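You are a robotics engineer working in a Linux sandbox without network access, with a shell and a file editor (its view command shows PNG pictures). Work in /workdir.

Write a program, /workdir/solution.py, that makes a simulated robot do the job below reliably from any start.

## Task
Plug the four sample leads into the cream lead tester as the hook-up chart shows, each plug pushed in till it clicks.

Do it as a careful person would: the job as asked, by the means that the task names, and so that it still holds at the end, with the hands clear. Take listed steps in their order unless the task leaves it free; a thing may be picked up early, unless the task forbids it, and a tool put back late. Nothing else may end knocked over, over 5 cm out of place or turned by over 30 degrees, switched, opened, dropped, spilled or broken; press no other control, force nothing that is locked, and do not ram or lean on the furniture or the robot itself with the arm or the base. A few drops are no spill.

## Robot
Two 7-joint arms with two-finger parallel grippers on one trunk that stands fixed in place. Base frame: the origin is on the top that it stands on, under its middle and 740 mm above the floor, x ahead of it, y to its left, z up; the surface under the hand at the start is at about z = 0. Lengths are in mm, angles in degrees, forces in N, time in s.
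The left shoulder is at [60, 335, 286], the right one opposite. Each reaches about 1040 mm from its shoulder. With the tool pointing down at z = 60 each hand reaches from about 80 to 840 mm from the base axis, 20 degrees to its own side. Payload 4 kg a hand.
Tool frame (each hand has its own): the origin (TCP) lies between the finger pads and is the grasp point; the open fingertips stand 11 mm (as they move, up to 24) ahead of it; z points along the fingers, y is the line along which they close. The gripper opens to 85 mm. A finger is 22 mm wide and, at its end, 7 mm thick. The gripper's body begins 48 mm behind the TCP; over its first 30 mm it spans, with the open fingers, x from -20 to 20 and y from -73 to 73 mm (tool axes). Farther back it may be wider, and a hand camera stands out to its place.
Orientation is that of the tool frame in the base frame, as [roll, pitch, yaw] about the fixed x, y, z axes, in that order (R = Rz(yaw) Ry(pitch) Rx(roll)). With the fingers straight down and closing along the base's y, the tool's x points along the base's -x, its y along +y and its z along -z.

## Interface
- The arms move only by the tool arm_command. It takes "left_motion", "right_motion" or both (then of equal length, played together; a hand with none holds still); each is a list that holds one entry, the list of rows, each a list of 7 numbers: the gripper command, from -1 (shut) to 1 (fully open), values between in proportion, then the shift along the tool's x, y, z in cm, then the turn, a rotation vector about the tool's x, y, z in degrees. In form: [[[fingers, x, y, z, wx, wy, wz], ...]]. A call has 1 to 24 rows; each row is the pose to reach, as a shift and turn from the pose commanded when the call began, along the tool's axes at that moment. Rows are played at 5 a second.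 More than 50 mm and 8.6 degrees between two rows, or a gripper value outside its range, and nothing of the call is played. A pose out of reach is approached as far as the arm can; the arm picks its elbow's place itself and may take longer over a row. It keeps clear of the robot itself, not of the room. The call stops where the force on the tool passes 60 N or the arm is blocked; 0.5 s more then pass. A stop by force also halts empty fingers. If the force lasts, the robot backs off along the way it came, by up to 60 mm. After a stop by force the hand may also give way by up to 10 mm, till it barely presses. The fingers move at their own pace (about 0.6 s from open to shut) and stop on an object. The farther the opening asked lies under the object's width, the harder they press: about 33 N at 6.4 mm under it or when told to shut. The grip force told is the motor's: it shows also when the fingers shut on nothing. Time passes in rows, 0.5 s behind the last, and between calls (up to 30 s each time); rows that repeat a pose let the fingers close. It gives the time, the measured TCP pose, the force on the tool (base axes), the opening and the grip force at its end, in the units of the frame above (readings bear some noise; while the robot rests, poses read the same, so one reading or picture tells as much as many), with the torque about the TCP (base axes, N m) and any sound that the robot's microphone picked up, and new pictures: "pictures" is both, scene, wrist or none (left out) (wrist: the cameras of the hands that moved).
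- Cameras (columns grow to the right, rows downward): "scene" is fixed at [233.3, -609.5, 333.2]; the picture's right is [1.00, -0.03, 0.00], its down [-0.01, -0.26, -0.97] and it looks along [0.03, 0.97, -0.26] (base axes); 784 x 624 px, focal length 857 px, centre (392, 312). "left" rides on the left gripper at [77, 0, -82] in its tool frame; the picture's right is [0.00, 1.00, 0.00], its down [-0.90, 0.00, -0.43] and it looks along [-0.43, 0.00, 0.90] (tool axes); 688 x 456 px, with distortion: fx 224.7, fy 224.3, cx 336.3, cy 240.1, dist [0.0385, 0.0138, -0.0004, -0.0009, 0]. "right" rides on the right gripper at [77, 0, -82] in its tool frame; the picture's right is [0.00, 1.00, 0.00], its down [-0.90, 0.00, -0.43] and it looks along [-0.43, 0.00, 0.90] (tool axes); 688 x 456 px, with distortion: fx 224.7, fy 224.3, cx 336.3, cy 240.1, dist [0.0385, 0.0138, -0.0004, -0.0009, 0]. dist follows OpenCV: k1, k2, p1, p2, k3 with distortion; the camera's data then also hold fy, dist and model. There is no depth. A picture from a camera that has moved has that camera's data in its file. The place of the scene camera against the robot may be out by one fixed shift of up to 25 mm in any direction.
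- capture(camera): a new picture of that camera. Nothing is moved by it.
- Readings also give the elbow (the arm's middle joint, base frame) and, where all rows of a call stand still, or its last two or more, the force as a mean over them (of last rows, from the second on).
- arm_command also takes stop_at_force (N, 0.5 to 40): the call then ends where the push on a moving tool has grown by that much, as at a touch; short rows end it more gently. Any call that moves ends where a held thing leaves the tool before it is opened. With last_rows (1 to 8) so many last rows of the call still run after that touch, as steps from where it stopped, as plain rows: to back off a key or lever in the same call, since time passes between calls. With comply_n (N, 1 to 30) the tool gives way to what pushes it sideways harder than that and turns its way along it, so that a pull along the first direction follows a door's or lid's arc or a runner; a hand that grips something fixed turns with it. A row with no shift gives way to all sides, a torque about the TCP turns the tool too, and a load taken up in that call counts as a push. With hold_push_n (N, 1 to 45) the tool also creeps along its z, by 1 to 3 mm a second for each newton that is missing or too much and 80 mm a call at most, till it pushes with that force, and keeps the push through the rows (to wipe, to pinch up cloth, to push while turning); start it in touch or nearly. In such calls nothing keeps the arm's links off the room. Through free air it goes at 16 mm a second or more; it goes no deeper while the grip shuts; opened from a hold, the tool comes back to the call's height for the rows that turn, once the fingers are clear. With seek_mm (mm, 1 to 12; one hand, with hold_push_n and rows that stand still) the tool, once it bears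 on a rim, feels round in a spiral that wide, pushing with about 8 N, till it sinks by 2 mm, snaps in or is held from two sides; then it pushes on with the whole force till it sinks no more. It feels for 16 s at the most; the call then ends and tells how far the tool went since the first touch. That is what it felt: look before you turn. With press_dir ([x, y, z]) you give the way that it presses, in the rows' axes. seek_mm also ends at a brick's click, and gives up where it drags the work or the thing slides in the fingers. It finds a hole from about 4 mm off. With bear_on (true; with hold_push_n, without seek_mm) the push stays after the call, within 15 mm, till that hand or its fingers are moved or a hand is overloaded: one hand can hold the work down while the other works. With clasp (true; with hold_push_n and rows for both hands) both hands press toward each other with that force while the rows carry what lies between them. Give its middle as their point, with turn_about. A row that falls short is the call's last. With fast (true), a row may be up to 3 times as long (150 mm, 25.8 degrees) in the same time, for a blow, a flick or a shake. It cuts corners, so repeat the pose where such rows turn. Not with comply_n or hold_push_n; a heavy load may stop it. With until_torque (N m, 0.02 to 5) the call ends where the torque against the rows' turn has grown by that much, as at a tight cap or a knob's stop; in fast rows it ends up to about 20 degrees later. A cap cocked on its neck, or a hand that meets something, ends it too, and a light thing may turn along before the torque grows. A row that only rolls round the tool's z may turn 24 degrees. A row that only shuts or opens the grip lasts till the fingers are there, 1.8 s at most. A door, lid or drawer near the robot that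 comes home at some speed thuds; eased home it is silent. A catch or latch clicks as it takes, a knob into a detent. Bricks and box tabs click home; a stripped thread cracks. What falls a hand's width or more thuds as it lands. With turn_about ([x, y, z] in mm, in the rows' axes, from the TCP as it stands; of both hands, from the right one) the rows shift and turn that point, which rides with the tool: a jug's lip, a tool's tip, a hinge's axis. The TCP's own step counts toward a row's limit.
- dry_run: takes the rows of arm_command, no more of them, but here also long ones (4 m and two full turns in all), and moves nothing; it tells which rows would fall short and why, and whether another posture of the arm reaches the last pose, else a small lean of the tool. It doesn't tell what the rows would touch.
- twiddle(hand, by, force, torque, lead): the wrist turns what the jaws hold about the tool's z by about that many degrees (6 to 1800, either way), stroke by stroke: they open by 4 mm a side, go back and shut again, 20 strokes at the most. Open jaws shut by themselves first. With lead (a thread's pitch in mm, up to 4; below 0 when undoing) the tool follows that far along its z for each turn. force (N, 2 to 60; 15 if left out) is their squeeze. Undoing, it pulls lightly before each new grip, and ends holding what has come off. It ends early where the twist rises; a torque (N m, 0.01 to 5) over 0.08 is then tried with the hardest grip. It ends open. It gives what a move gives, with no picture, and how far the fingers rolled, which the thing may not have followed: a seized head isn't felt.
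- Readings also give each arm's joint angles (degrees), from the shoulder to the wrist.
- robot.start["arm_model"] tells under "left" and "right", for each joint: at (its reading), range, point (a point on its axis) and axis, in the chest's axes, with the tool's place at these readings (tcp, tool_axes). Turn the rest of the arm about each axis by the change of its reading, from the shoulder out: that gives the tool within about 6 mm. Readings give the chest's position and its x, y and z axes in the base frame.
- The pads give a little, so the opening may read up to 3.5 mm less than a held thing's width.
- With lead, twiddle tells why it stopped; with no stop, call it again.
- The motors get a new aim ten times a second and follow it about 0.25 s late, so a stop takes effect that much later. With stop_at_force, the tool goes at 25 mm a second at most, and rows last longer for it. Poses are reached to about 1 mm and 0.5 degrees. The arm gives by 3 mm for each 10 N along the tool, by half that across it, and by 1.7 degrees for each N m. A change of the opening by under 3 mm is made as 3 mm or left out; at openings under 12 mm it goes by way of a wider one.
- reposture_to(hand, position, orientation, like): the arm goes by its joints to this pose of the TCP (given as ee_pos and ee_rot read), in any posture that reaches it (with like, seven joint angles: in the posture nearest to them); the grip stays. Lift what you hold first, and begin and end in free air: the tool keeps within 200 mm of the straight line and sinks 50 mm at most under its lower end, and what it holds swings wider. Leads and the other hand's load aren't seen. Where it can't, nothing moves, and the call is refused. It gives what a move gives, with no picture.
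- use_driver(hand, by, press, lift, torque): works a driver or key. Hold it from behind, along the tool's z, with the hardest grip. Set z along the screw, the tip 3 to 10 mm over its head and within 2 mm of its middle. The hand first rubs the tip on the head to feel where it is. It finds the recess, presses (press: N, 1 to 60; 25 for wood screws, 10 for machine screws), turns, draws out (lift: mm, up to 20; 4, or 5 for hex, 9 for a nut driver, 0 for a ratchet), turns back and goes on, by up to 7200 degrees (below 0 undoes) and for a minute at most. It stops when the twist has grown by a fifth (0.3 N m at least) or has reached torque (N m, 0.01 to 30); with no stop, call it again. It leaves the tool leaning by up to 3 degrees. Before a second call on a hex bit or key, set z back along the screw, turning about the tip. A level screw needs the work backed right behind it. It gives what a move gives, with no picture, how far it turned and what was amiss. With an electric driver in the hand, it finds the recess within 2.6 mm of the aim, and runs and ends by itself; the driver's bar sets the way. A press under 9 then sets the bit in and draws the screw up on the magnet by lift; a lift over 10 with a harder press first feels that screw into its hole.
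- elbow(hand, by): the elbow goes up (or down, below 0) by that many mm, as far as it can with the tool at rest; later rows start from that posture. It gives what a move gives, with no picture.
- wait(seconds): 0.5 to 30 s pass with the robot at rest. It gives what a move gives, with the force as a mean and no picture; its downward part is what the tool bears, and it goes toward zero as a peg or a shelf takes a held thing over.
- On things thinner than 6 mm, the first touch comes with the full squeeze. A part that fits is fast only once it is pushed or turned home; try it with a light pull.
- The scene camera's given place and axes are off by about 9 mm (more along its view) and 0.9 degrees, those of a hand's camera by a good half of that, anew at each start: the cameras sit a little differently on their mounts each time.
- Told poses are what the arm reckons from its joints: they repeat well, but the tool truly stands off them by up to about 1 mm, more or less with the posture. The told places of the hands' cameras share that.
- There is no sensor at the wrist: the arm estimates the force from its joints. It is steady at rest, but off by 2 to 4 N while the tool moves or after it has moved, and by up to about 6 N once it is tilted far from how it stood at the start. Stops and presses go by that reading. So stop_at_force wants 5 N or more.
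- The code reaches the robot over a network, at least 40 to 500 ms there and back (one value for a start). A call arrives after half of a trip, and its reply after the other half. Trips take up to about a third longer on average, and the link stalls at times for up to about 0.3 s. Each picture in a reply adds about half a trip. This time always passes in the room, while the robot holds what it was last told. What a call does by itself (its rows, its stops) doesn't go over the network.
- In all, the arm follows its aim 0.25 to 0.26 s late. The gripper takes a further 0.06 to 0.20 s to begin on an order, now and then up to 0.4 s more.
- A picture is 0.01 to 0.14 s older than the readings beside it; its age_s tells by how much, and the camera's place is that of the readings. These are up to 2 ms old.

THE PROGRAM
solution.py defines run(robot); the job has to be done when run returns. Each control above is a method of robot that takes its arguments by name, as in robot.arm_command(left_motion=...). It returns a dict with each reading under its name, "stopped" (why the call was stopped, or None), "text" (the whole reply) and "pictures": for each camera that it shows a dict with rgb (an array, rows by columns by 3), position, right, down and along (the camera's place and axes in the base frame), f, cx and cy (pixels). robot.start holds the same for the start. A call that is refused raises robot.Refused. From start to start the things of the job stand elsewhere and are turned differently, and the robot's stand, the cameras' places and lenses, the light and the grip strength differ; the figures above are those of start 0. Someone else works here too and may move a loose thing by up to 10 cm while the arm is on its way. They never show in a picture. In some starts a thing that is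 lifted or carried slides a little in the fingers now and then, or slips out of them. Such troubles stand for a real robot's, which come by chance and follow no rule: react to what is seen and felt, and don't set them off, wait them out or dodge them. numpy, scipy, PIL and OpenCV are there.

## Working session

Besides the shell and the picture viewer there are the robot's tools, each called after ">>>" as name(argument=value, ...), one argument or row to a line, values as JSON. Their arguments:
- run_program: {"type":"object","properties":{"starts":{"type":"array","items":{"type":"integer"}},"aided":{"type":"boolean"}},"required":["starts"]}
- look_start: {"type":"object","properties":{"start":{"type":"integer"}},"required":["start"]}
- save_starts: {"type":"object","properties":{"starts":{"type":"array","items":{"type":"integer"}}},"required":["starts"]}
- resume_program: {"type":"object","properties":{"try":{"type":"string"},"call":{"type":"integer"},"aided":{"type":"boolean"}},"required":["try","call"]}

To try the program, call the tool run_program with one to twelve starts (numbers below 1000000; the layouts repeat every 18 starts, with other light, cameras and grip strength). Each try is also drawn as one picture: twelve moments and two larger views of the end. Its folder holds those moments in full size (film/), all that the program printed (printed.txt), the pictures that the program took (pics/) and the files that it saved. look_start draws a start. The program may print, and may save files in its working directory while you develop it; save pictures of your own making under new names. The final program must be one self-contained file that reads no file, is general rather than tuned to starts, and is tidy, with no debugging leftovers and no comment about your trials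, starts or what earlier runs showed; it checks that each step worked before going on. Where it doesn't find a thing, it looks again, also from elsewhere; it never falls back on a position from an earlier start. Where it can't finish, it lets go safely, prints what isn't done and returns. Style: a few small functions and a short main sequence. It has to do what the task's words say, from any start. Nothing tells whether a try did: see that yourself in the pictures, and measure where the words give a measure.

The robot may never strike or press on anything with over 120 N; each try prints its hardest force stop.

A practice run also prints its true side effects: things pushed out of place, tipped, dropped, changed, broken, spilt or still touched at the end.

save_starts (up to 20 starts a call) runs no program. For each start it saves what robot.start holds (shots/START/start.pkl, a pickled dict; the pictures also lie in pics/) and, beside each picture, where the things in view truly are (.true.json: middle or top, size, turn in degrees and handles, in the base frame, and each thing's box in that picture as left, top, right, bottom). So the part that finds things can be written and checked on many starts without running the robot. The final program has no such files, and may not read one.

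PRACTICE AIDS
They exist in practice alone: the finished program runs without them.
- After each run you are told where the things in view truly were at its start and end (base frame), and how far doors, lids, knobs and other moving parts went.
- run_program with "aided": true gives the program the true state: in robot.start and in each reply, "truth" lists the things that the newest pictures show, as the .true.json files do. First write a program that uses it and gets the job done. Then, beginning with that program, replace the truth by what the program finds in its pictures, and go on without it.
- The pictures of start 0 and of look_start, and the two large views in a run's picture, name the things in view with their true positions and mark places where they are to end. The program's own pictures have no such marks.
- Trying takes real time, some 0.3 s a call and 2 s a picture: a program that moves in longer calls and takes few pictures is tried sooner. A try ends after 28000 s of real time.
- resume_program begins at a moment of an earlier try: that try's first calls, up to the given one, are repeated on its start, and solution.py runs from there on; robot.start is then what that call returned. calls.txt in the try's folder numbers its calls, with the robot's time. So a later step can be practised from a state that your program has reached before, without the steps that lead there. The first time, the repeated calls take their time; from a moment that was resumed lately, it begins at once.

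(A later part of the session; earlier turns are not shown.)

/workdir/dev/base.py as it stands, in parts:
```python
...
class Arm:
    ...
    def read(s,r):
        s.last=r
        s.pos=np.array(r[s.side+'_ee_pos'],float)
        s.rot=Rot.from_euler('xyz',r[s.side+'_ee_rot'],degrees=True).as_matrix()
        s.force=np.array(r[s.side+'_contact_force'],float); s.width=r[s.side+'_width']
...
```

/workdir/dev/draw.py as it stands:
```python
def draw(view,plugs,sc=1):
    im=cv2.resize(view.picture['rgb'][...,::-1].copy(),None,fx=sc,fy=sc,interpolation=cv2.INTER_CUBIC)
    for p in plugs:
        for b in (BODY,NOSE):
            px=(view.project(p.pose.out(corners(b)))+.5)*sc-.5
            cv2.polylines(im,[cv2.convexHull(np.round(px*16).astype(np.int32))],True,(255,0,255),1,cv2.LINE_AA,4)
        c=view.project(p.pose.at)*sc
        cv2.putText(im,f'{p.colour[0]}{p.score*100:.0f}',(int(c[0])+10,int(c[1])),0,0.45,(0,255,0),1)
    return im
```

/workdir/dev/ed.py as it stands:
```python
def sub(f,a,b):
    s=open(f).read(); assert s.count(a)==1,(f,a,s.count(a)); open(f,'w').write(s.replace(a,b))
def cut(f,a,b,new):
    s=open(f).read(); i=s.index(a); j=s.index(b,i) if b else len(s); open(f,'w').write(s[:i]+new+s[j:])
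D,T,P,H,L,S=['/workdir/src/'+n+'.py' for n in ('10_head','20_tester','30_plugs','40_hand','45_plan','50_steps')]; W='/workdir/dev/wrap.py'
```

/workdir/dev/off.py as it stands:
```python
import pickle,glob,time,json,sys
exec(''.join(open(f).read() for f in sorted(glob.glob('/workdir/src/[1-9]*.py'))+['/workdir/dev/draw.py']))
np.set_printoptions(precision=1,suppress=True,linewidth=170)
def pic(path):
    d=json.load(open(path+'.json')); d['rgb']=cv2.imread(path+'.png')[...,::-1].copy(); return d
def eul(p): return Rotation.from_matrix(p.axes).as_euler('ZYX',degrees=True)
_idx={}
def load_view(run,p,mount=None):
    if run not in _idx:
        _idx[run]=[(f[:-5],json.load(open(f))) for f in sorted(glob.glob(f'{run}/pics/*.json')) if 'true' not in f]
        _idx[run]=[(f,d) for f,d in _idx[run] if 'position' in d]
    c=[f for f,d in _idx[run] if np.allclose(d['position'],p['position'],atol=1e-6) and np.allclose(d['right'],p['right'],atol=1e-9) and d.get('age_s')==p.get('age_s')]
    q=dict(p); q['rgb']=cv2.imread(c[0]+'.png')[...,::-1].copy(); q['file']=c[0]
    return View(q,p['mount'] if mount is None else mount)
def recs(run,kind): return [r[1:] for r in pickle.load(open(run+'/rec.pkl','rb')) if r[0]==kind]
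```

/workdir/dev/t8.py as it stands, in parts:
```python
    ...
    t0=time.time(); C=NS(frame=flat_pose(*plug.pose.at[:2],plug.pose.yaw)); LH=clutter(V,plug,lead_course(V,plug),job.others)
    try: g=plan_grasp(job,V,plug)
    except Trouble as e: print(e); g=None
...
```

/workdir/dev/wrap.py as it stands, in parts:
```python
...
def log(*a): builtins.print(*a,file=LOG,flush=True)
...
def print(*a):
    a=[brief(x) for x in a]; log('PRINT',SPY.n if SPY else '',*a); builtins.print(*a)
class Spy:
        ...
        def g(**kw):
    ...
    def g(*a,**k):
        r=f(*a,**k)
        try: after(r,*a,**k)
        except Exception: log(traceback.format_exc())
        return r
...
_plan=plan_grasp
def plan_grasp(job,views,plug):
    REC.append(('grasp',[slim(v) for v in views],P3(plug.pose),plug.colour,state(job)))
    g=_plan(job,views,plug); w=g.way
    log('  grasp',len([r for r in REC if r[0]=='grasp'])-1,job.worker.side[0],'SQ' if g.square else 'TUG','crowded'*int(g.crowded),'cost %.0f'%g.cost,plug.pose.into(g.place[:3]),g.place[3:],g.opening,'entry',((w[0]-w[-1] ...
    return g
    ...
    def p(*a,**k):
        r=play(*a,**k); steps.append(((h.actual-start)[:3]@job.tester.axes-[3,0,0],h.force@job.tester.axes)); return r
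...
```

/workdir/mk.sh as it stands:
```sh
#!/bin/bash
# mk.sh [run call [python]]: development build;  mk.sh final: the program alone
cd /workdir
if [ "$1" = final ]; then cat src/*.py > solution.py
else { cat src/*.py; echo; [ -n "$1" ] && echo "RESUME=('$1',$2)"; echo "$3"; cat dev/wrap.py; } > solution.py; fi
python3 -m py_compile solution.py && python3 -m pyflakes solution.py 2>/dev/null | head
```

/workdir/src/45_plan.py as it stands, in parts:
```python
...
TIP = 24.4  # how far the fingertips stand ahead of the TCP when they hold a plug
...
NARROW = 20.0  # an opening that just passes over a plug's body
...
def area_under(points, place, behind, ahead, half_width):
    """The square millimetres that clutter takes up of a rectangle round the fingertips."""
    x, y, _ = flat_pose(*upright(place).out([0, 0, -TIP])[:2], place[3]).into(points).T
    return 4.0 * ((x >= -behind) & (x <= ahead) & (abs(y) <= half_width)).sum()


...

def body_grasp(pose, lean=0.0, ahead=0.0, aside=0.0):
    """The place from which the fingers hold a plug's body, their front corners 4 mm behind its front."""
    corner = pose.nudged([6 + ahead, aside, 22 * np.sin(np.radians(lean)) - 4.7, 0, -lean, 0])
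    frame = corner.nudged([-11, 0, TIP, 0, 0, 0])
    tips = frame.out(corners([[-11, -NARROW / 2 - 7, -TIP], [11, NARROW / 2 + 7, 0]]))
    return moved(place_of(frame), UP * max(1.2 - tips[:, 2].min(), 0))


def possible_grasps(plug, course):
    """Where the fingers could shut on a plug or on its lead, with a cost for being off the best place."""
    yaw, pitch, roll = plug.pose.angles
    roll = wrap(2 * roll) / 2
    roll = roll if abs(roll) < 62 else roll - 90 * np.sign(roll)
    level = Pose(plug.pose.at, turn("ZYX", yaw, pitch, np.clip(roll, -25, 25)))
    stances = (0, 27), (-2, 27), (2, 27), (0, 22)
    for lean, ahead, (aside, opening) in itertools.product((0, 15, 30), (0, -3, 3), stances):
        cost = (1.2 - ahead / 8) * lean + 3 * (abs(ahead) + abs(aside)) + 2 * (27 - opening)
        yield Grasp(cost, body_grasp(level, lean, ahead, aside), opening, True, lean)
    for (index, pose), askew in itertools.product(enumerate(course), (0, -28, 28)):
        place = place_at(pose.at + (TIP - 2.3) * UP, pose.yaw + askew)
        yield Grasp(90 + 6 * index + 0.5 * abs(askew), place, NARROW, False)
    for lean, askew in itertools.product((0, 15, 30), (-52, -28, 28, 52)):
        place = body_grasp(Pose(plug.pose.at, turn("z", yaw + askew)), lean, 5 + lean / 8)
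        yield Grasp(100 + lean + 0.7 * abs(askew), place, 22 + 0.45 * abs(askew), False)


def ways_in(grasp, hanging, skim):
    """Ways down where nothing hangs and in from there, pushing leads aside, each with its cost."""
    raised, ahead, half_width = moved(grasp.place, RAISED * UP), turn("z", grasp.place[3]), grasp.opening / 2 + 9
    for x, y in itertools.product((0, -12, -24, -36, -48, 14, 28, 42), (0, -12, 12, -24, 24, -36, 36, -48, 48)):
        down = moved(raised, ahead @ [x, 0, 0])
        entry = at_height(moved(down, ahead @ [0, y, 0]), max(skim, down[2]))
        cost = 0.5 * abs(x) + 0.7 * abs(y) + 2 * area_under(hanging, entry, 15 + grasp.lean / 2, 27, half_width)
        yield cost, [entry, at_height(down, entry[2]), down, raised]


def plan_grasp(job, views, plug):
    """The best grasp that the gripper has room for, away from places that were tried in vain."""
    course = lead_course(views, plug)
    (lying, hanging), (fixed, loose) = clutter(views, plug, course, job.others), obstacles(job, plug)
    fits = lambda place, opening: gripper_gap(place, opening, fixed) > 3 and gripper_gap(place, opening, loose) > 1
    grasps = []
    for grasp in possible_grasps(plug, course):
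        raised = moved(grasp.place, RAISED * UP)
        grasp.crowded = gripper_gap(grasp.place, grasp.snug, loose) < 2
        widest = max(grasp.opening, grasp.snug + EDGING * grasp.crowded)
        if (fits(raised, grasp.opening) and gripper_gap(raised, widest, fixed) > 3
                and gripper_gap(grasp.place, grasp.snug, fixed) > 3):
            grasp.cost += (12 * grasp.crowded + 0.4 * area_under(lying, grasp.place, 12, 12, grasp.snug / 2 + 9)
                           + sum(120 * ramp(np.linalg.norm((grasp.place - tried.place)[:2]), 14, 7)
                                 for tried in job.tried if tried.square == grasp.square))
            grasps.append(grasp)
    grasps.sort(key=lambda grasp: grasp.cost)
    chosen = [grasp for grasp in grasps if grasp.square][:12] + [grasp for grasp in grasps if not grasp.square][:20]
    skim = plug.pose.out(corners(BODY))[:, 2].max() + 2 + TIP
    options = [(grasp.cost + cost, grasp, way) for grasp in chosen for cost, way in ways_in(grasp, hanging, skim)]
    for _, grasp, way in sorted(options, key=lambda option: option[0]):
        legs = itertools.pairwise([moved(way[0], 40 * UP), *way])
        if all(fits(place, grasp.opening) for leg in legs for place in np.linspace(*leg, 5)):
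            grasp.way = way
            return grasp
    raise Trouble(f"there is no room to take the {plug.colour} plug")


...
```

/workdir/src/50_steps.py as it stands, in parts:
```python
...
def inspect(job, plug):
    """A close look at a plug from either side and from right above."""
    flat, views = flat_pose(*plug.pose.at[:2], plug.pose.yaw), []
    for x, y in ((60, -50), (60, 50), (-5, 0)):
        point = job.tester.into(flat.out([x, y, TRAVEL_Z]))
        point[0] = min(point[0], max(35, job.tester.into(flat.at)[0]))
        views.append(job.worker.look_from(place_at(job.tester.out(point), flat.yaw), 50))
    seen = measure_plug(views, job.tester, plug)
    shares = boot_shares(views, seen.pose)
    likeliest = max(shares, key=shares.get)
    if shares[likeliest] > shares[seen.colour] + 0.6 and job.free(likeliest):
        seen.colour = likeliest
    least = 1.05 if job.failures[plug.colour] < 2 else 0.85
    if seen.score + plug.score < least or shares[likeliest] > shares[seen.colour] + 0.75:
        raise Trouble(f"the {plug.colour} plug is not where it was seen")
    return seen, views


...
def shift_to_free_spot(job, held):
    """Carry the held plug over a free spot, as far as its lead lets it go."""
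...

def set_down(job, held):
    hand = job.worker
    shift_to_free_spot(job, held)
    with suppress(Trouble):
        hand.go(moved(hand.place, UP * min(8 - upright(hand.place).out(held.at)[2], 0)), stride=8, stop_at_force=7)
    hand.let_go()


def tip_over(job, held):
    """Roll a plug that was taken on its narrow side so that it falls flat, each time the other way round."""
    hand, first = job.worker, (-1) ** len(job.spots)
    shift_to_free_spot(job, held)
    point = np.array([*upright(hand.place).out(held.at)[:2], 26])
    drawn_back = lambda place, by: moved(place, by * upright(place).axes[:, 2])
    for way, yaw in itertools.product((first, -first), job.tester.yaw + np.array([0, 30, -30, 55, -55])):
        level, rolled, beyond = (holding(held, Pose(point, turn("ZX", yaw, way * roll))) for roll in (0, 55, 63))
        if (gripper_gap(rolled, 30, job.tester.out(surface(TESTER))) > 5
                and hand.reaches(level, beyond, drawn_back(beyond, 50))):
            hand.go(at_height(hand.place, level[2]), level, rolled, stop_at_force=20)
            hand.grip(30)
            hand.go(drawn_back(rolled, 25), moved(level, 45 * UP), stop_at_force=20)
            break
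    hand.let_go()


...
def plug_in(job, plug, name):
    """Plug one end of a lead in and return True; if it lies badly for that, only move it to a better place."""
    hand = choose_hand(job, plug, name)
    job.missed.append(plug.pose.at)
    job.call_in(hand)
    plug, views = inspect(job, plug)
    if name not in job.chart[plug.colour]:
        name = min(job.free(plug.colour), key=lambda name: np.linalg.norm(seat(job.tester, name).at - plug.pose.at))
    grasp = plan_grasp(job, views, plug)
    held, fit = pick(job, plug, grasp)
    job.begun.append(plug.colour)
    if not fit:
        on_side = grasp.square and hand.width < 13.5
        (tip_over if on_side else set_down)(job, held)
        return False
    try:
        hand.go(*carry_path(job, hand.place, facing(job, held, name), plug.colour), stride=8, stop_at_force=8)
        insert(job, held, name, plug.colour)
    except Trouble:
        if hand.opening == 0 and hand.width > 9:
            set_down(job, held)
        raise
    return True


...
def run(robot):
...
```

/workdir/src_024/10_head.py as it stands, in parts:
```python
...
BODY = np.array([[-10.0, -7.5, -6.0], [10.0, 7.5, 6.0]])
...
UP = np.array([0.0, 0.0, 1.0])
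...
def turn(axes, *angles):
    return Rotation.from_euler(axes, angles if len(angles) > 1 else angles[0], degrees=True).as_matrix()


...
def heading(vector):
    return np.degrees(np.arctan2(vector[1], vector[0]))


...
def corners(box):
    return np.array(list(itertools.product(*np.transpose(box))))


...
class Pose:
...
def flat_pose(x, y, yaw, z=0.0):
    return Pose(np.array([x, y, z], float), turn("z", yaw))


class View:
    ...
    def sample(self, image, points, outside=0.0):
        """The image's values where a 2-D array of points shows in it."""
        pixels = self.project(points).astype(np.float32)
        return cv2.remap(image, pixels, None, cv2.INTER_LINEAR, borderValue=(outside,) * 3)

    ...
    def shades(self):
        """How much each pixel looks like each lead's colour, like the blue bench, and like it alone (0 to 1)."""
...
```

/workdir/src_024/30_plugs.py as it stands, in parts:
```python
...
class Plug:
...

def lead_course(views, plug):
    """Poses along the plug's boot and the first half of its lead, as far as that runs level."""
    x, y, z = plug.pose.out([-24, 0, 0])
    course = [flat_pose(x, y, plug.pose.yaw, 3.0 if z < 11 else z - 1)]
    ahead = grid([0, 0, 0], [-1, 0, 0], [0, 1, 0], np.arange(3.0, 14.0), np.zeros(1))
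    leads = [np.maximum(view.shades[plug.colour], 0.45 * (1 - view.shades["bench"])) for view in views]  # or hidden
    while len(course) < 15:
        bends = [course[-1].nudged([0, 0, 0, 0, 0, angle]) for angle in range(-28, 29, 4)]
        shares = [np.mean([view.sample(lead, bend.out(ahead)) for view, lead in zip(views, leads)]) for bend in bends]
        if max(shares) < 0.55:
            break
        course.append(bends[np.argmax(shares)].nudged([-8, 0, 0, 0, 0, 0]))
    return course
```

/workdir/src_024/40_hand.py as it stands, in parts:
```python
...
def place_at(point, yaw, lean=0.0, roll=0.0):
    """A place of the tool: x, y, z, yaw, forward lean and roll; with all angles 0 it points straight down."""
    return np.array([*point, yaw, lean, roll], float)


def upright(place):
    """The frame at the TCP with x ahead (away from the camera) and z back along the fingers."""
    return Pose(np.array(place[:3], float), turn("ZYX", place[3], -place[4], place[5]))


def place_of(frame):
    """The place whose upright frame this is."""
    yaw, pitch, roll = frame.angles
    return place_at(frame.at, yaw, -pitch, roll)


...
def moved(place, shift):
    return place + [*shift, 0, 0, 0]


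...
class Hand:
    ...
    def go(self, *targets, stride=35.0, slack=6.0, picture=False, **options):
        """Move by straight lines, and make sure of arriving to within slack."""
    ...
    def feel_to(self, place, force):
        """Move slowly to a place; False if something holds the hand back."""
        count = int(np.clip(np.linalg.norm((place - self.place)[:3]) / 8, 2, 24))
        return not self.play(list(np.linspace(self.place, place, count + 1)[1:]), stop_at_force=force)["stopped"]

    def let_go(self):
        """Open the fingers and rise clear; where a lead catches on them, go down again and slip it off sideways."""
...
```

View /workdir/v/a.png

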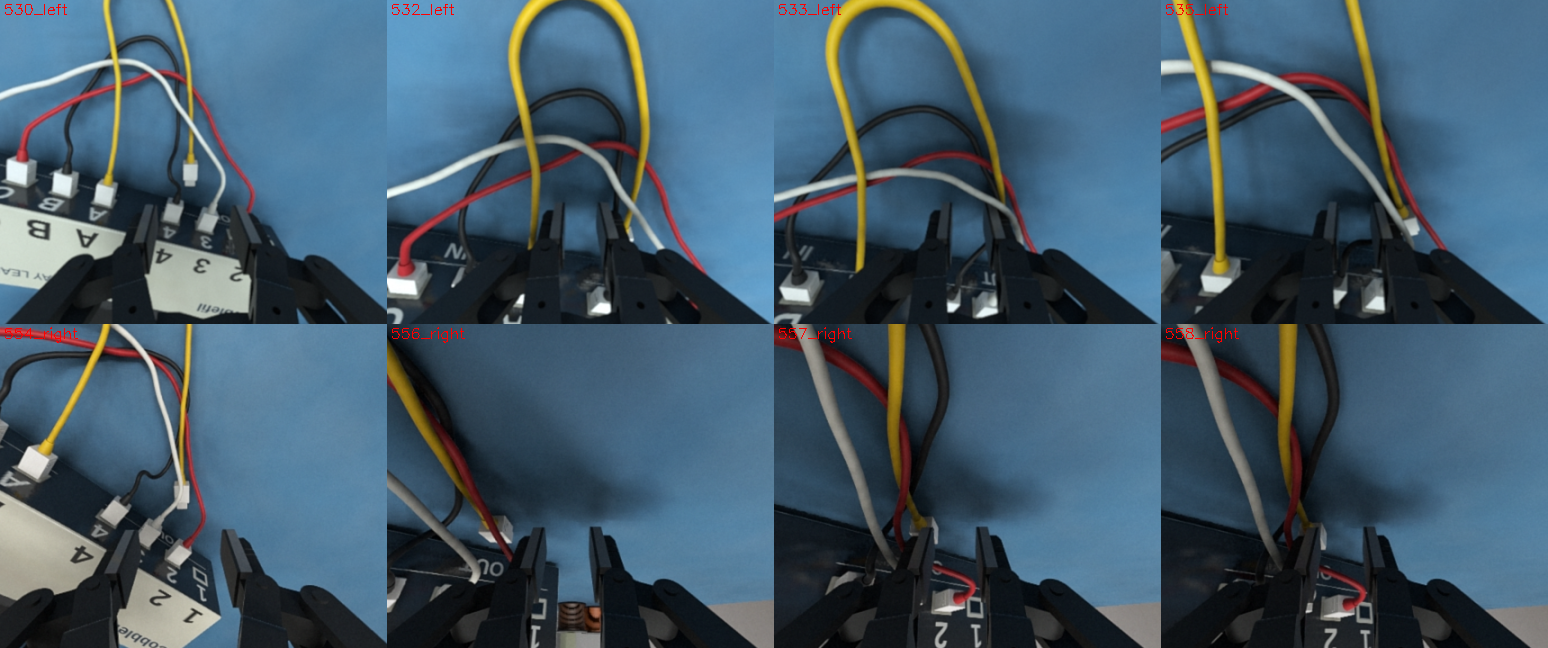

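```bash
cd /workdir && cat > /tmp/e.py <<'EOF'
exec(open('dev/ed.py').read())
cut(P,'def lead_course',None,'''def lead_course(views, plug):
    """Poses along the plug's boot and the first half of its lead, 8 mm apart, also where it rises over others."""
    leads = [cv2.GaussianBlur(np.maximum(view.shades[plug.colour], 0.45 * (1 - view.shades["bench"])), (0, 0), 1.2)
             for view in views]  # where anything else shows, the lead may be hidden under it
    bends = np.array(list(itertools.product(range(-28, 29, 4), range(-18, 19, 6))))
    point, angles = plug.pose.out([-24, 0, 0]), plug.pose.angles[:2]
    course = [flat_pose(*point[:2], angles[0], point[2])]
    while len(course) < 15:
        ways = -Rotation.from_euler("ZY", angles + bends, degrees=True).as_matrix()[..., 0]
        ahead = course[-1].at + ways[:, None] * np.arange(4.0, 19.0)[:, None]
        ahead[..., 2] = np.maximum(ahead[..., 2], 3)
        shares = np.mean([view.sample(lead, ahead) for view, lead in zip(views, leads)], (0, 2))
        best = np.argmax(shares - 0.002 * np.abs(bends[:, 1]) - 0.003 * ahead[:, -1, 2])
        if shares[best] < 0.5:
            break
        step = course[-1].at - ahead[best, 4]
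        angles = np.array([heading(step), -np.degrees(np.arcsin(step[2] / np.linalg.norm(step)))])
        course.append(flat_pose(*ahead[best, 4, :2], angles[0], ahead[best, 4, 2]))
    return course


''')
EOF
python3 /tmp/e.py; cat > dev/t24.py <<'EOF'
exec(open('/workdir/dev/off.py').read())
from multiprocessing import Pool
def one(run):
    out=[]
    L=open(run+'/log.txt').read().split('\n')
    for i,(vs,pp,col,S) in enumerate(recs(run,'grasp')):
        V=[load_view(run,p) for p in vs]; plug=Plug(Pose(*pp),col,1)
        c=lead_course(V,plug); z=np.array([p.at[2] for p in c])
        k=[j for j,l in enumerate(L) if l.startswith(f'  grasp {i} ')]
        res=(L[k[0]][10:18]+('EMPTY' if 'shut to' in L[k[0]+1] else '')+' '+L[k[0]].split('entry')[1]) if k else ''
        out.append((z,f"{run[5:]} {i} {col[0]} {''.join(sorted(S['seated']))} {res} p{plug.pose.angles[1]:.0f} "+' '.join('%d'%v for v in np.round(z))))
    return out
R=sum(Pool(6).map(one,sorted(glob.glob('runs/022_*')+glob.glob('runs/024_*'))),[])
print(len(R),np.bincount([len(z) for z,_ in R]))
for z,t in R:
    if z[:10].max()>10 and not('41 ' in t and int(t.split()[1])>18) or 'EMPTY' in t: print(t)
EOF
OMP_NUM_THREADS=1 python3 dev/t24.py
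```

```text
233 [ 0  0  0  0  0  0  0 14 65 82 36  8  4  4  0 20]
022_start29 5 r 14ABC l SQ  co  [0. 0.] p7 9 10 11 12 13 14 13 9
022_start30 7 r 124AB l TUG  cEMPTY  [-0. 36.] p0 6 6 5 4 3 3 3 3
022_start30 8 r 124AB l TUG  cEMPTY  [-12.  36.] p0 6 5 4 3 3 3 3 3
022_start31 3 y 14B r SQ  co  [0. 0.] p10 11 12 13 14 14 15 14 10
022_start34 3 y 14B r SQ  co  [14.  0.] p12 14 15 16 16 15 15 14 11 6
024_start41 3 y 4B r SQ  coEMPTY  [28. -0.] p10 11 13 14 15 15 15 14 12 7
024_start41 6 y 24BC l SQ  coEMPTY  [-12. -36.] p16 15 18 20 22 24 26 28 31 31
024_start41 7 y 24BC l SQ  coEMPTY  [-48.  24.] p14 20 22 22 22 22 21 21 20 17 12
024_start41 12 y 234BCD  l SQ  cEMPTY  [  0. -48.] p10 11 13 14 15 15 15 15 14 12 7
024_start41 13 y 234BCD  r SQ  c  [  0. -24.] p7 12 10 8 5 3 3 3 3 3
024_start41 15 y 234ABCD  l SQ  cEMPTY  [-36. -36.] p0 6 7 8 9 9 10 11 12 10 6
024_start41 17 y 234ABCD  l SQ  cEMPTY  [ 0. 48.] p11 14 13 12 11 10 9 8 8 5 3
024_start41 18 y 234ABCD  l TUG    [-0. 36.] p9 12 13 13 13 12 12 12 11 8 3 3
024_start41 21 y 234ABCD  l SQ  cEMPTY  [ 0. 48.] p0 6 6 8 9 11 12 12 12 9 5 3
024_start41 25 y 234ABCD  r TUG  EMPTY  [-0. 48.] p0 6 8 9 10 11 11 11 9 4
024_start41 27 y 234ABCD  l TUG  EMPTY  [ -0. -36.] p0 6 6 6 6 6 6 6 7 8 9 7
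024_start41 38 y 234ABCD  r SQ  cEMPTY  [-12.  48.] p15 14 16 17 17 17 16 16 13 8
024_start41 41 y 234ABCD  l SQ  cEMPTY  [ -0. -36.] p-0 6 7 8 10 10 10 10 10 8 3
024_start44 2 y 4B l SQ  co  [ 0. 12.] p12 13 15 16 18 19 21 22
024_start44 6 r 14ABC l SQ  co  [0. 0.] p7 9 10 10 11 11 11 8 4
024_start50 7 y 14B r SQ  co  [0. 0.] p9 11 11 11 12 12 13 13 13 11 7
024_start51 3 y 14B l SQ  co  [-24.  -0.] p8 11 12 13 13 14 14 14 12
024_start51 4 y 14B r SQ  co  [0. 0.] p13 13 14 15 16 17 18 18 19 16 12
024_start51 8 w 124ABC l SQ  co  [28.  0.] p5 11 12 10 6 3 3 3 3 3 3 3 3 3 3 3
024_start51 9 w 124ABC r SQ  co  [0. 0.] p7 11 12 11 7 3 3 3 3 3 3 3 3 3
024_start55 5 r 14ABC l SQ  co  [0. 0.] p12 13 14 15 16 17 18 16 12
```

```bash
cd /workdir && cat > /tmp/e.py <<'EOF'
exec(open('dev/ed.py').read())
sub(P,'''        shares = np.mean([view.sample(lead, ahead) for view, lead in zip(views, leads)], (0, 2))
''','''        seen = np.hstack([view.sample(lead, ahead, outside=np.nan) for view, lead in zip(views, leads)])
        shares = np.nansum(seen, 1) / np.maximum(np.isfinite(seen).sum(1), 22)
''')
sub(P,'''    return course


''','''    return course


def propped(course):
    """Whether a lead lies on top of others, so that its plug moves when they are pushed."""
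    return max(pose.at[2] for pose in course[:10]) > 9.5


''')
sub(L,'''        place = place_at(pose.at + (TIP - 2.3) * UP, pose.yaw + askew)
''','''        place = place_at([*pose.at[:2], TIP + max(pose.at[2] - 8, 0.7)], pose.yaw + askew)
''')
sub(L,'''def ways_in(grasp, hanging, skim):
    """Ways down where nothing hangs and in from there, pushing leads aside, each with its cost."""''','''def ways_in(grasp, hanging, skim, push_cost):
    """Ways down where nothing hangs and in from there, pushing leads aside, each with its cost."""''')
sub(L,'''        cost = 0.5 * abs(x) + 0.7 * abs(y) + 2 * area_under(hanging, entry, 15 + grasp.lean / 2, 27, half_width)
        yield cost, [entry,''','''        cost = push_cost * (abs(x) + 1.4 * abs(y)) + 2 * area_under(hanging, entry, 15 + grasp.lean / 2, 27, half_width)
        yield cost, [entry,''')
sub(L,'''def plan_grasp(job, views, plug):
    """The best grasp that the gripper has room for, away from places that were tried in vain."""
    course = lead_course(views, plug)
''','''def plan_grasp(job, views, plug, course):
    """The best grasp that the gripper has room for, away from places that were tried in vain."""
''')
sub(L,'''    chosen = [grasp for grasp in grasps if grasp.square][:12] + [grasp for grasp in grasps if not grasp.square][:20]
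    skim = plug.pose.out(corners(BODY))[:, 2].max() + 2 + TIP
    options = [(grasp.cost + cost, grasp, way) for grasp in chosen for cost, way in ways_in(grasp, hanging, skim)]
''','''    skim, push_cost = plug.pose.out(corners(BODY))[:, 2].max() + 2 + TIP, 3.0 if propped(course) else 0.5
    options = [(grasp.cost + cost, grasp, way) for grasp in grasps
               for cost, way in ways_in(grasp, hanging, skim, push_cost)]
''')
sub(L,"    grasps.sort(key=lambda grasp: grasp.cost)\n","")
sub(S,'''    """A close look at a plug from either side and from right above."""''','''    """A close look at a plug and its lead from four places."""''')
sub(S,"((60, -50), (60, 50), (-5, 0))","((60, -50), (60, 50), (-15, 35), (-15, -35))")
sub(S,'''    grasp = plan_grasp(job, views, plug)
''','''    course = lead_course(views, plug)
    grasp = plan_grasp(job, views, plug, course)
''')
sub(S,'''    if not fit:
        on_side''','''    if not fit:
        if propped(course):
            hand.feel_to(moved(hand.place, 55 * UP), 5)
        on_side''')
cut(S,'def set_down','def tip_over','''def set_down(job, held):
    hand = job.worker
    shift_to_free_spot(job, held)
    with suppress(Trouble):
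        hand.go(moved(hand.place, UP * min(3 - lowest_tip(upright(hand.place)), 0)), stride=8, stop_at_force=7)
    hand.let_go()


''')
sub(L,'''def body_grasp(''','''def lowest_tip(frame):
    """The height of the fingertips' lowest corner."""
    return frame.out(corners([[-11, -NARROW / 2 - 7, -TIP], [11, NARROW / 2 + 7, 0]]))[:, 2].min()


def body_grasp(''')
sub(L,'''    tips = frame.out(corners([[-11, -NARROW / 2 - 7, -TIP], [11, NARROW / 2 + 7, 0]]))
    return moved(place_of(frame), UP * max(1.2 - tips[:, 2].min(), 0))
''','''    return moved(place_of(frame), UP * max(1.2 - lowest_tip(frame), 0))
''')
sub(W,'def plan_grasp(job,views,plug):','def plan_grasp(job,views,plug,course):')
sub(W,'g=_plan(job,views,plug); w=g.way','t0=time.process_time(); g=_plan(job,views,plug,course); w=g.way')
sub(W,"turn('z',w[0][3]))[:2])","turn('z',w[0][3]))[:2],len(course),'PROPPED %d'%max(p.at[2] for p in course[:10]) if propped(course) else '','%.1fs'%(time.process_time()-t0))")
sub('dev/t8.py','plan_grasp(job,V,plug)','plan_grasp(job,V,plug,lead_course(V,plug))')
EOF
python3 /tmp/e.py; OMP_NUM_THREADS=1 python3 dev/t24.py | head -32;  python3 dev/t8.py runs/024_start41:3,6,7,12,15
```

```text
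233 [  0   0   0   0   0   0   0   0   1   2   2   2   3   6   3 214]
022_start29 5 r 14ABC l SQ  co  [0. 0.] p7 9 10 11 12 13 14 16 15 14 14 13 12 12 11 10
022_start30 7 r 124AB l TUG  cEMPTY  [-0. 36.] p0 6 6 5 4 3 3 3 3 3 3 3 3 3 3 3
022_start30 8 r 124AB l TUG  cEMPTY  [-12.  36.] p0 6 5 4 3 3 3 3 3 3 3 3 3 3 3 3
022_start31 3 y 14B r SQ  co  [0. 0.] p10 11 12 13 14 14 15 15 16 16 17 17 18 18 19 19
022_start34 3 y 14B r SQ  co  [14.  0.] p12 14 15 16 16 15 15 14 13 10 6 3 3 3 3 3
024_start41 3 y 4B r SQ  coEMPTY  [28. -0.] p10 11 13 14 15 15 15 14 14 13 12 11 9 8 7 6
024_start41 6 y 24BC l SQ  coEMPTY  [-12. -36.] p16 15 18 20 22 24 26 28 31 33 32 32 32 32 31 31
024_start41 7 y 24BC l SQ  coEMPTY  [-48.  24.] p14 20 22 22 22 22 21 21 20 20 19 19 18 18 17 16
024_start41 12 y 234BCD  l SQ  cEMPTY  [  0. -48.] p10 11 13 14 15 15 15 15 14 14 14 14 13 13 13 13
024_start41 13 y 234BCD  r SQ  c  [  0. -24.] p7 12 10 8 5 3 3 3 3 3 3 3 3 3 3 3
024_start41 15 y 234ABCD  l SQ  cEMPTY  [-36. -36.] p0 6 7 8 9 9 10 11 12 13 12 11 10 9 9 8
024_start41 17 y 234ABCD  l SQ  cEMPTY  [ 0. 48.] p11 14 13 12 11 10 9 8 8 7 6 5 4 3 3 3
024_start41 18 y 234ABCD  l TUG    [-0. 36.] p9 12 13 13 13 12 12 12 11 11 10 10 10 9 9 8
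024_start41 21 y 234ABCD  l SQ  cEMPTY  [ 0. 48.] p0 6 6 8 9 11 12 12 12 12 12 12 12 12 12 12
024_start41 25 y 234ABCD  r TUG  EMPTY  [-0. 48.] p0 6 8 9 10 11 11 11 11 9 6 4 3 3 3 3
024_start41 27 y 234ABCD  l TUG  EMPTY  [ -0. -36.] p0 6 6 6 6 6 6 6 7 8 9 9 10 11 12 13
024_start41 38 y 234ABCD  r SQ  cEMPTY  [-12.  48.] p15 14 16 17 17 17 16 16 15 13 11 9 7 5 3 3
024_start41 41 y 234ABCD  l SQ  cEMPTY  [ -0. -36.] p-0 6 7 8 10 10 10 10 10 10 10 10 10 10 10 10
024_start43 1 y 1 r SQ  co  [0. 0.] p-0 6 6 6 6 6 8 9 11 13 14 16 18 19 21 23
024_start44 2 y 4B l SQ  co  [ 0. 12.] p12 13 15 16 18 19 21 23 22 21 20 19 19 18 17 16
024_start44 6 r 14ABC l SQ  co  [0. 0.] p7 9 10 10 11 11 11 11 11 11 11 12 12 12 12 12
024_start50 7 y 14B r SQ  co  [0. 0.] p9 11 11 11 12 12 13 13 13 14 14 14 15 15 15 16
024_start51 3 y 14B l SQ  co  [-24.  -0.] p8 11 12 13 13 14 14 14 14 15 15 15 15 16 16 16
024_start51 4 y 14B r SQ  co  [0. 0.] p13 13 14 15 16 17 18 18 19 19 18 17 17 16 15 15
024_start51 8 w 124ABC l SQ  co  [28.  0.] p5 11 12 10 6 3 3 3 3 3 3 3 3 3 3 3
024_start51 9 w 124ABC r SQ  co  [0. 0.] p7 11 12 11 7 3 3 3 3 3 3 3 3 3 3
024_start55 5 r 14ABC l SQ  co  [0. 0.] p12 13 14 15 16 17 18 19 20 21 21 22 23 24 25 24
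3 yellow SQ False 16 [-66.3  -9.6   5.5] 0.7; 6 yellow TUG False 144 [10.1  0.   0. ] 0.7; 7 yellow TUG False 138 [5.1 0.  0. ] 0.6; 12 yellow TUG False 138 [-16.9   0.    0. ] 0.6; 15 yellow TUG False 208 [55.  0.  0.] 0.6; 
```

View /workdir/v/a.png

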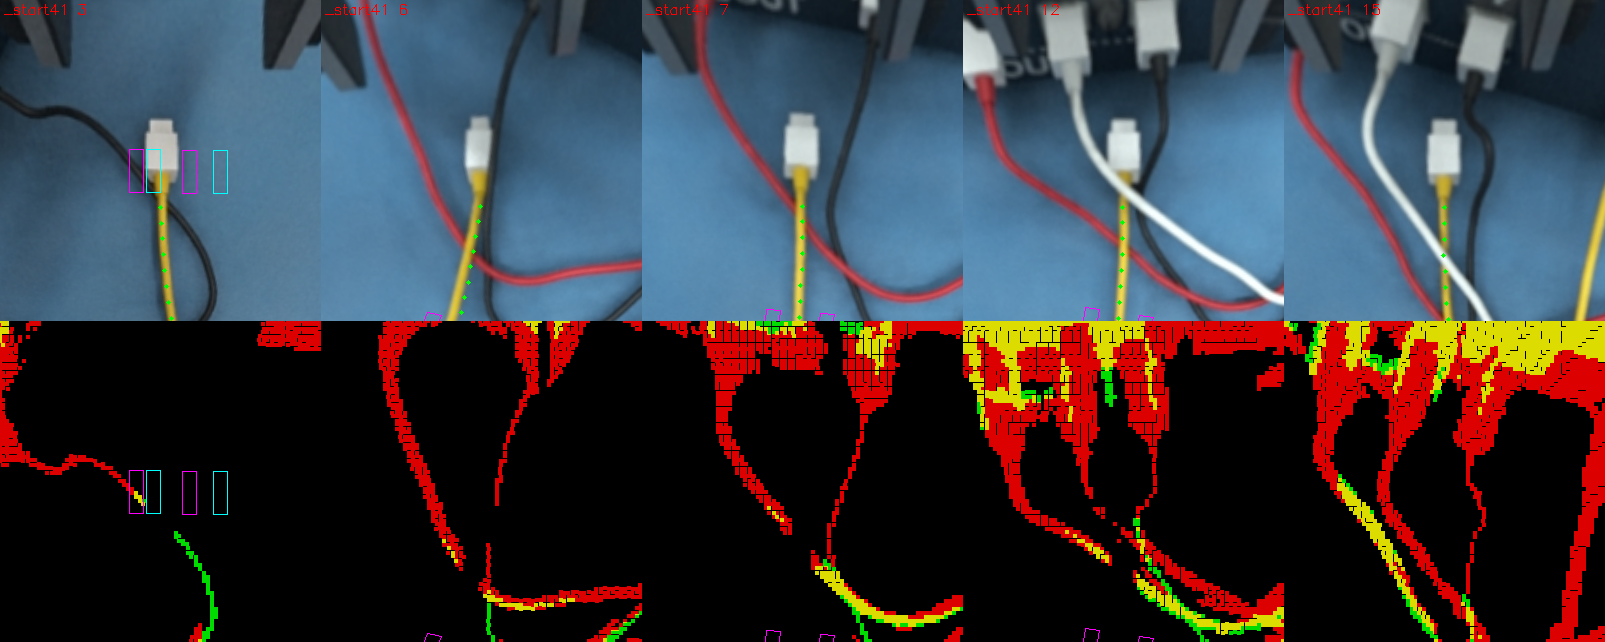

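```bash
cd /workdir && ./mk.sh 024_start41 463 "LIMIT=6"
```

```text
(no output)
```

>>> resume_program(
  try="024_start41",
  call=463,
  aided=true,
)

```text
start 41: the program ran to its end; ended at 1568 s after 96 calls; force stops 0; side effects: none; picture: runs/026_start41/film.png
truly, at the start (base frame, mm): red sample lead middle [194.0, 173.0, 3.0]; red lead plug middle [265.0, 238.0, 6.0], turned -61.0 degrees; red lead plug middle [287.0, 200.0, 6.0], turned -61.0 degrees; black sample lead middle [260.0, 78.0, 4.0]; black lead plug middle [333.0, 142.0, 6.0], turned -61.0 degrees; black lead plug middle [351.0, 103.0, 6.0], turned -61.0 degrees; yellow sample lead middle [257.0, 23.0, 4.0]; yellow lead plug middle [347.0, 51.0, 6.0], turned -87.0 degrees; yellow lead plug middle [354.0, 14.0, 6.0], turned -83.0 degrees; white sample lead middle [277.0, -104.0, 3.0]; white lead plug middle [357.0, -51.0, 6.0], turned -69.0 degrees; white lead plug middle [372.0, -92.0, 6.0], turned -69.0 degrees; cream lead tester middle [450.0, 120.0, 40.0], turned -92.0 degrees; brown wire reel middle [620.0, 454.0, 25.0], turned -90.0 degrees; hook-up chart middle [612.0, 147.0, 140.0], turned -94.0 degrees; orange wire reel middle [632.0, 532.0, 25.0], turned -90.0 degrees
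truly, at the end (base frame, mm): red sample lead middle [321.0, 125.0, 25.0]; red lead plug middle [399.0, 227.0, 45.0], turned -91.0 degrees; red lead plug middle [390.0, 18.0, 45.0], turned -95.0 degrees; black sample lead middle [314.0, 98.0, 20.0]; black lead plug middle [395.0, 155.0, 45.0], turned -92.0 degrees; black lead plug middle [392.0, 54.0, 45.0], turned -93.0 degrees; yellow sample lead middle [316.0, 192.0, 29.0]; yellow lead plug middle [400.0, 263.0, 45.0], turned -92.0 degrees; yellow lead plug middle [392.0, 90.0, 45.0], turned -95.0 degrees; white sample lead middle [320.0, 92.0, 30.0]; white lead plug middle [397.0, 191.0, 45.0], turned -91.0 degrees; white lead plug middle [389.0, -18.0, 45.0], turned -93.0 degrees; leaflet middle [569.0, -540.0, 133.0], turned -90.0 degrees; green controller board middle [310.0, -540.0, 16.0], turned -90.0 degrees; blue relay board middle [335.0, -335.0, 22.0], turned -90.0 degrees; blue relay board middle [287.0, -335.0, 22.0], turned -90.0 degrees
All four leads are plugged in.
```

```bash
cd /workdir && cat runs/026_start41/log.txt | cut -c1-170
```

```text
SURVEY 463 p2 1302s [404.5 122.4] -2.3 234ABCD  y(-41,40,16)
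 move yellow [-40.9  40.3] -> 1
  inspect p3 yellow 0.93 z6.3 [14.4  7.5 -2.6] TRUE yel [-0.7  0.2  0.6] yaw 15 tilt 84 [-1.0, 15.0]
  grasp 0 l TUG  cost 176 [-127.1  -14.4    1.7] [34.4  0.   0. ] 20.0 entry [0. 0.] 15 PROPPED 11 0.4s
  held 479 [123.2 -28.5 -22.2] False 2.3
      # 481 arm_ ['row 9 (left hand): touch']
      # 484 arm_ ['row 12 (left hand): touch']
      # 486 arm_ ['row 10 (left hand): touch']
      # 488 arm_ ['row 7 (left hand): touch']
  set down 490 [-195.9  -27. ] ()
SURVEY 493 p8 1394s [404.4 122.3] -2.3 234ABCD  y(-86,22,29|81)
 move yellow [-85.7  22.5] -> 1
  inspect p9 yellow 0.85 z6.8 [25.6  8.9 -3.5] TRUE yel [-0.8  0.4  1. ] yaw 25 tilt 80 [-1.0, 17.0]
  grasp 1 l TUG  cost 144 [-97.3  -1.4   4.5] [29.6  0.   0. ] 20.0 entry [0. 0.] 15 PROPPED 12 0.5s
  held 508 [ 95.1  -5.7 -19.1] False 2.3
      # 511 arm_ ['left hand out of reach, approached as far as the arm can: row 7 (row 7: joint 4 at its end (1 is at the shoulder); short by 8.0 mm and 0.0 degrees)']
  set down 513 [-207.5   23. ] ()
SURVEY 516 p14 1465s [404.4 122.4] -2.3 234ABCD  y(-129,73,43)
 move yellow [-129.4   73.4] -> 1
  inspect p15 yellow 0.98 z6.0 [42.7  0.   0. ] TRUE yel [ 1.5 -0.3 -0. ] yaw 43 tilt 90 [0.0, 12.0]
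  grasp 2 r SQ  cost 0 [-5.   0.  19.7] [42.7 -0.   0. ] 27 entry [0. 0.] 15  0.5s
  bear [-0.8 -2.2 -0.4] [ 9.3 -0.9 42.1]
  in hand p19 [  4.7   0.  -20.1] 14.8 nose -0.25  ERR [0.6 0.  0.6] tilt 90 [40.0, 52.0]
  push True 547 0.4/2 1.8/5 3.0/10 3.8/14 4.8/18 8.9/17 | yz [-0.6 -0.2] F [-1.7  0.8] helper [9.0, -0.8, 42.2]
SURVEY 554 p21 1560s [404.2 122.2] -2.3 1234ABCD  
PRINT 559 All four leads are plugged in.
```

```bash
cd /workdir && ./mk.sh
```

```text
(no output)
```

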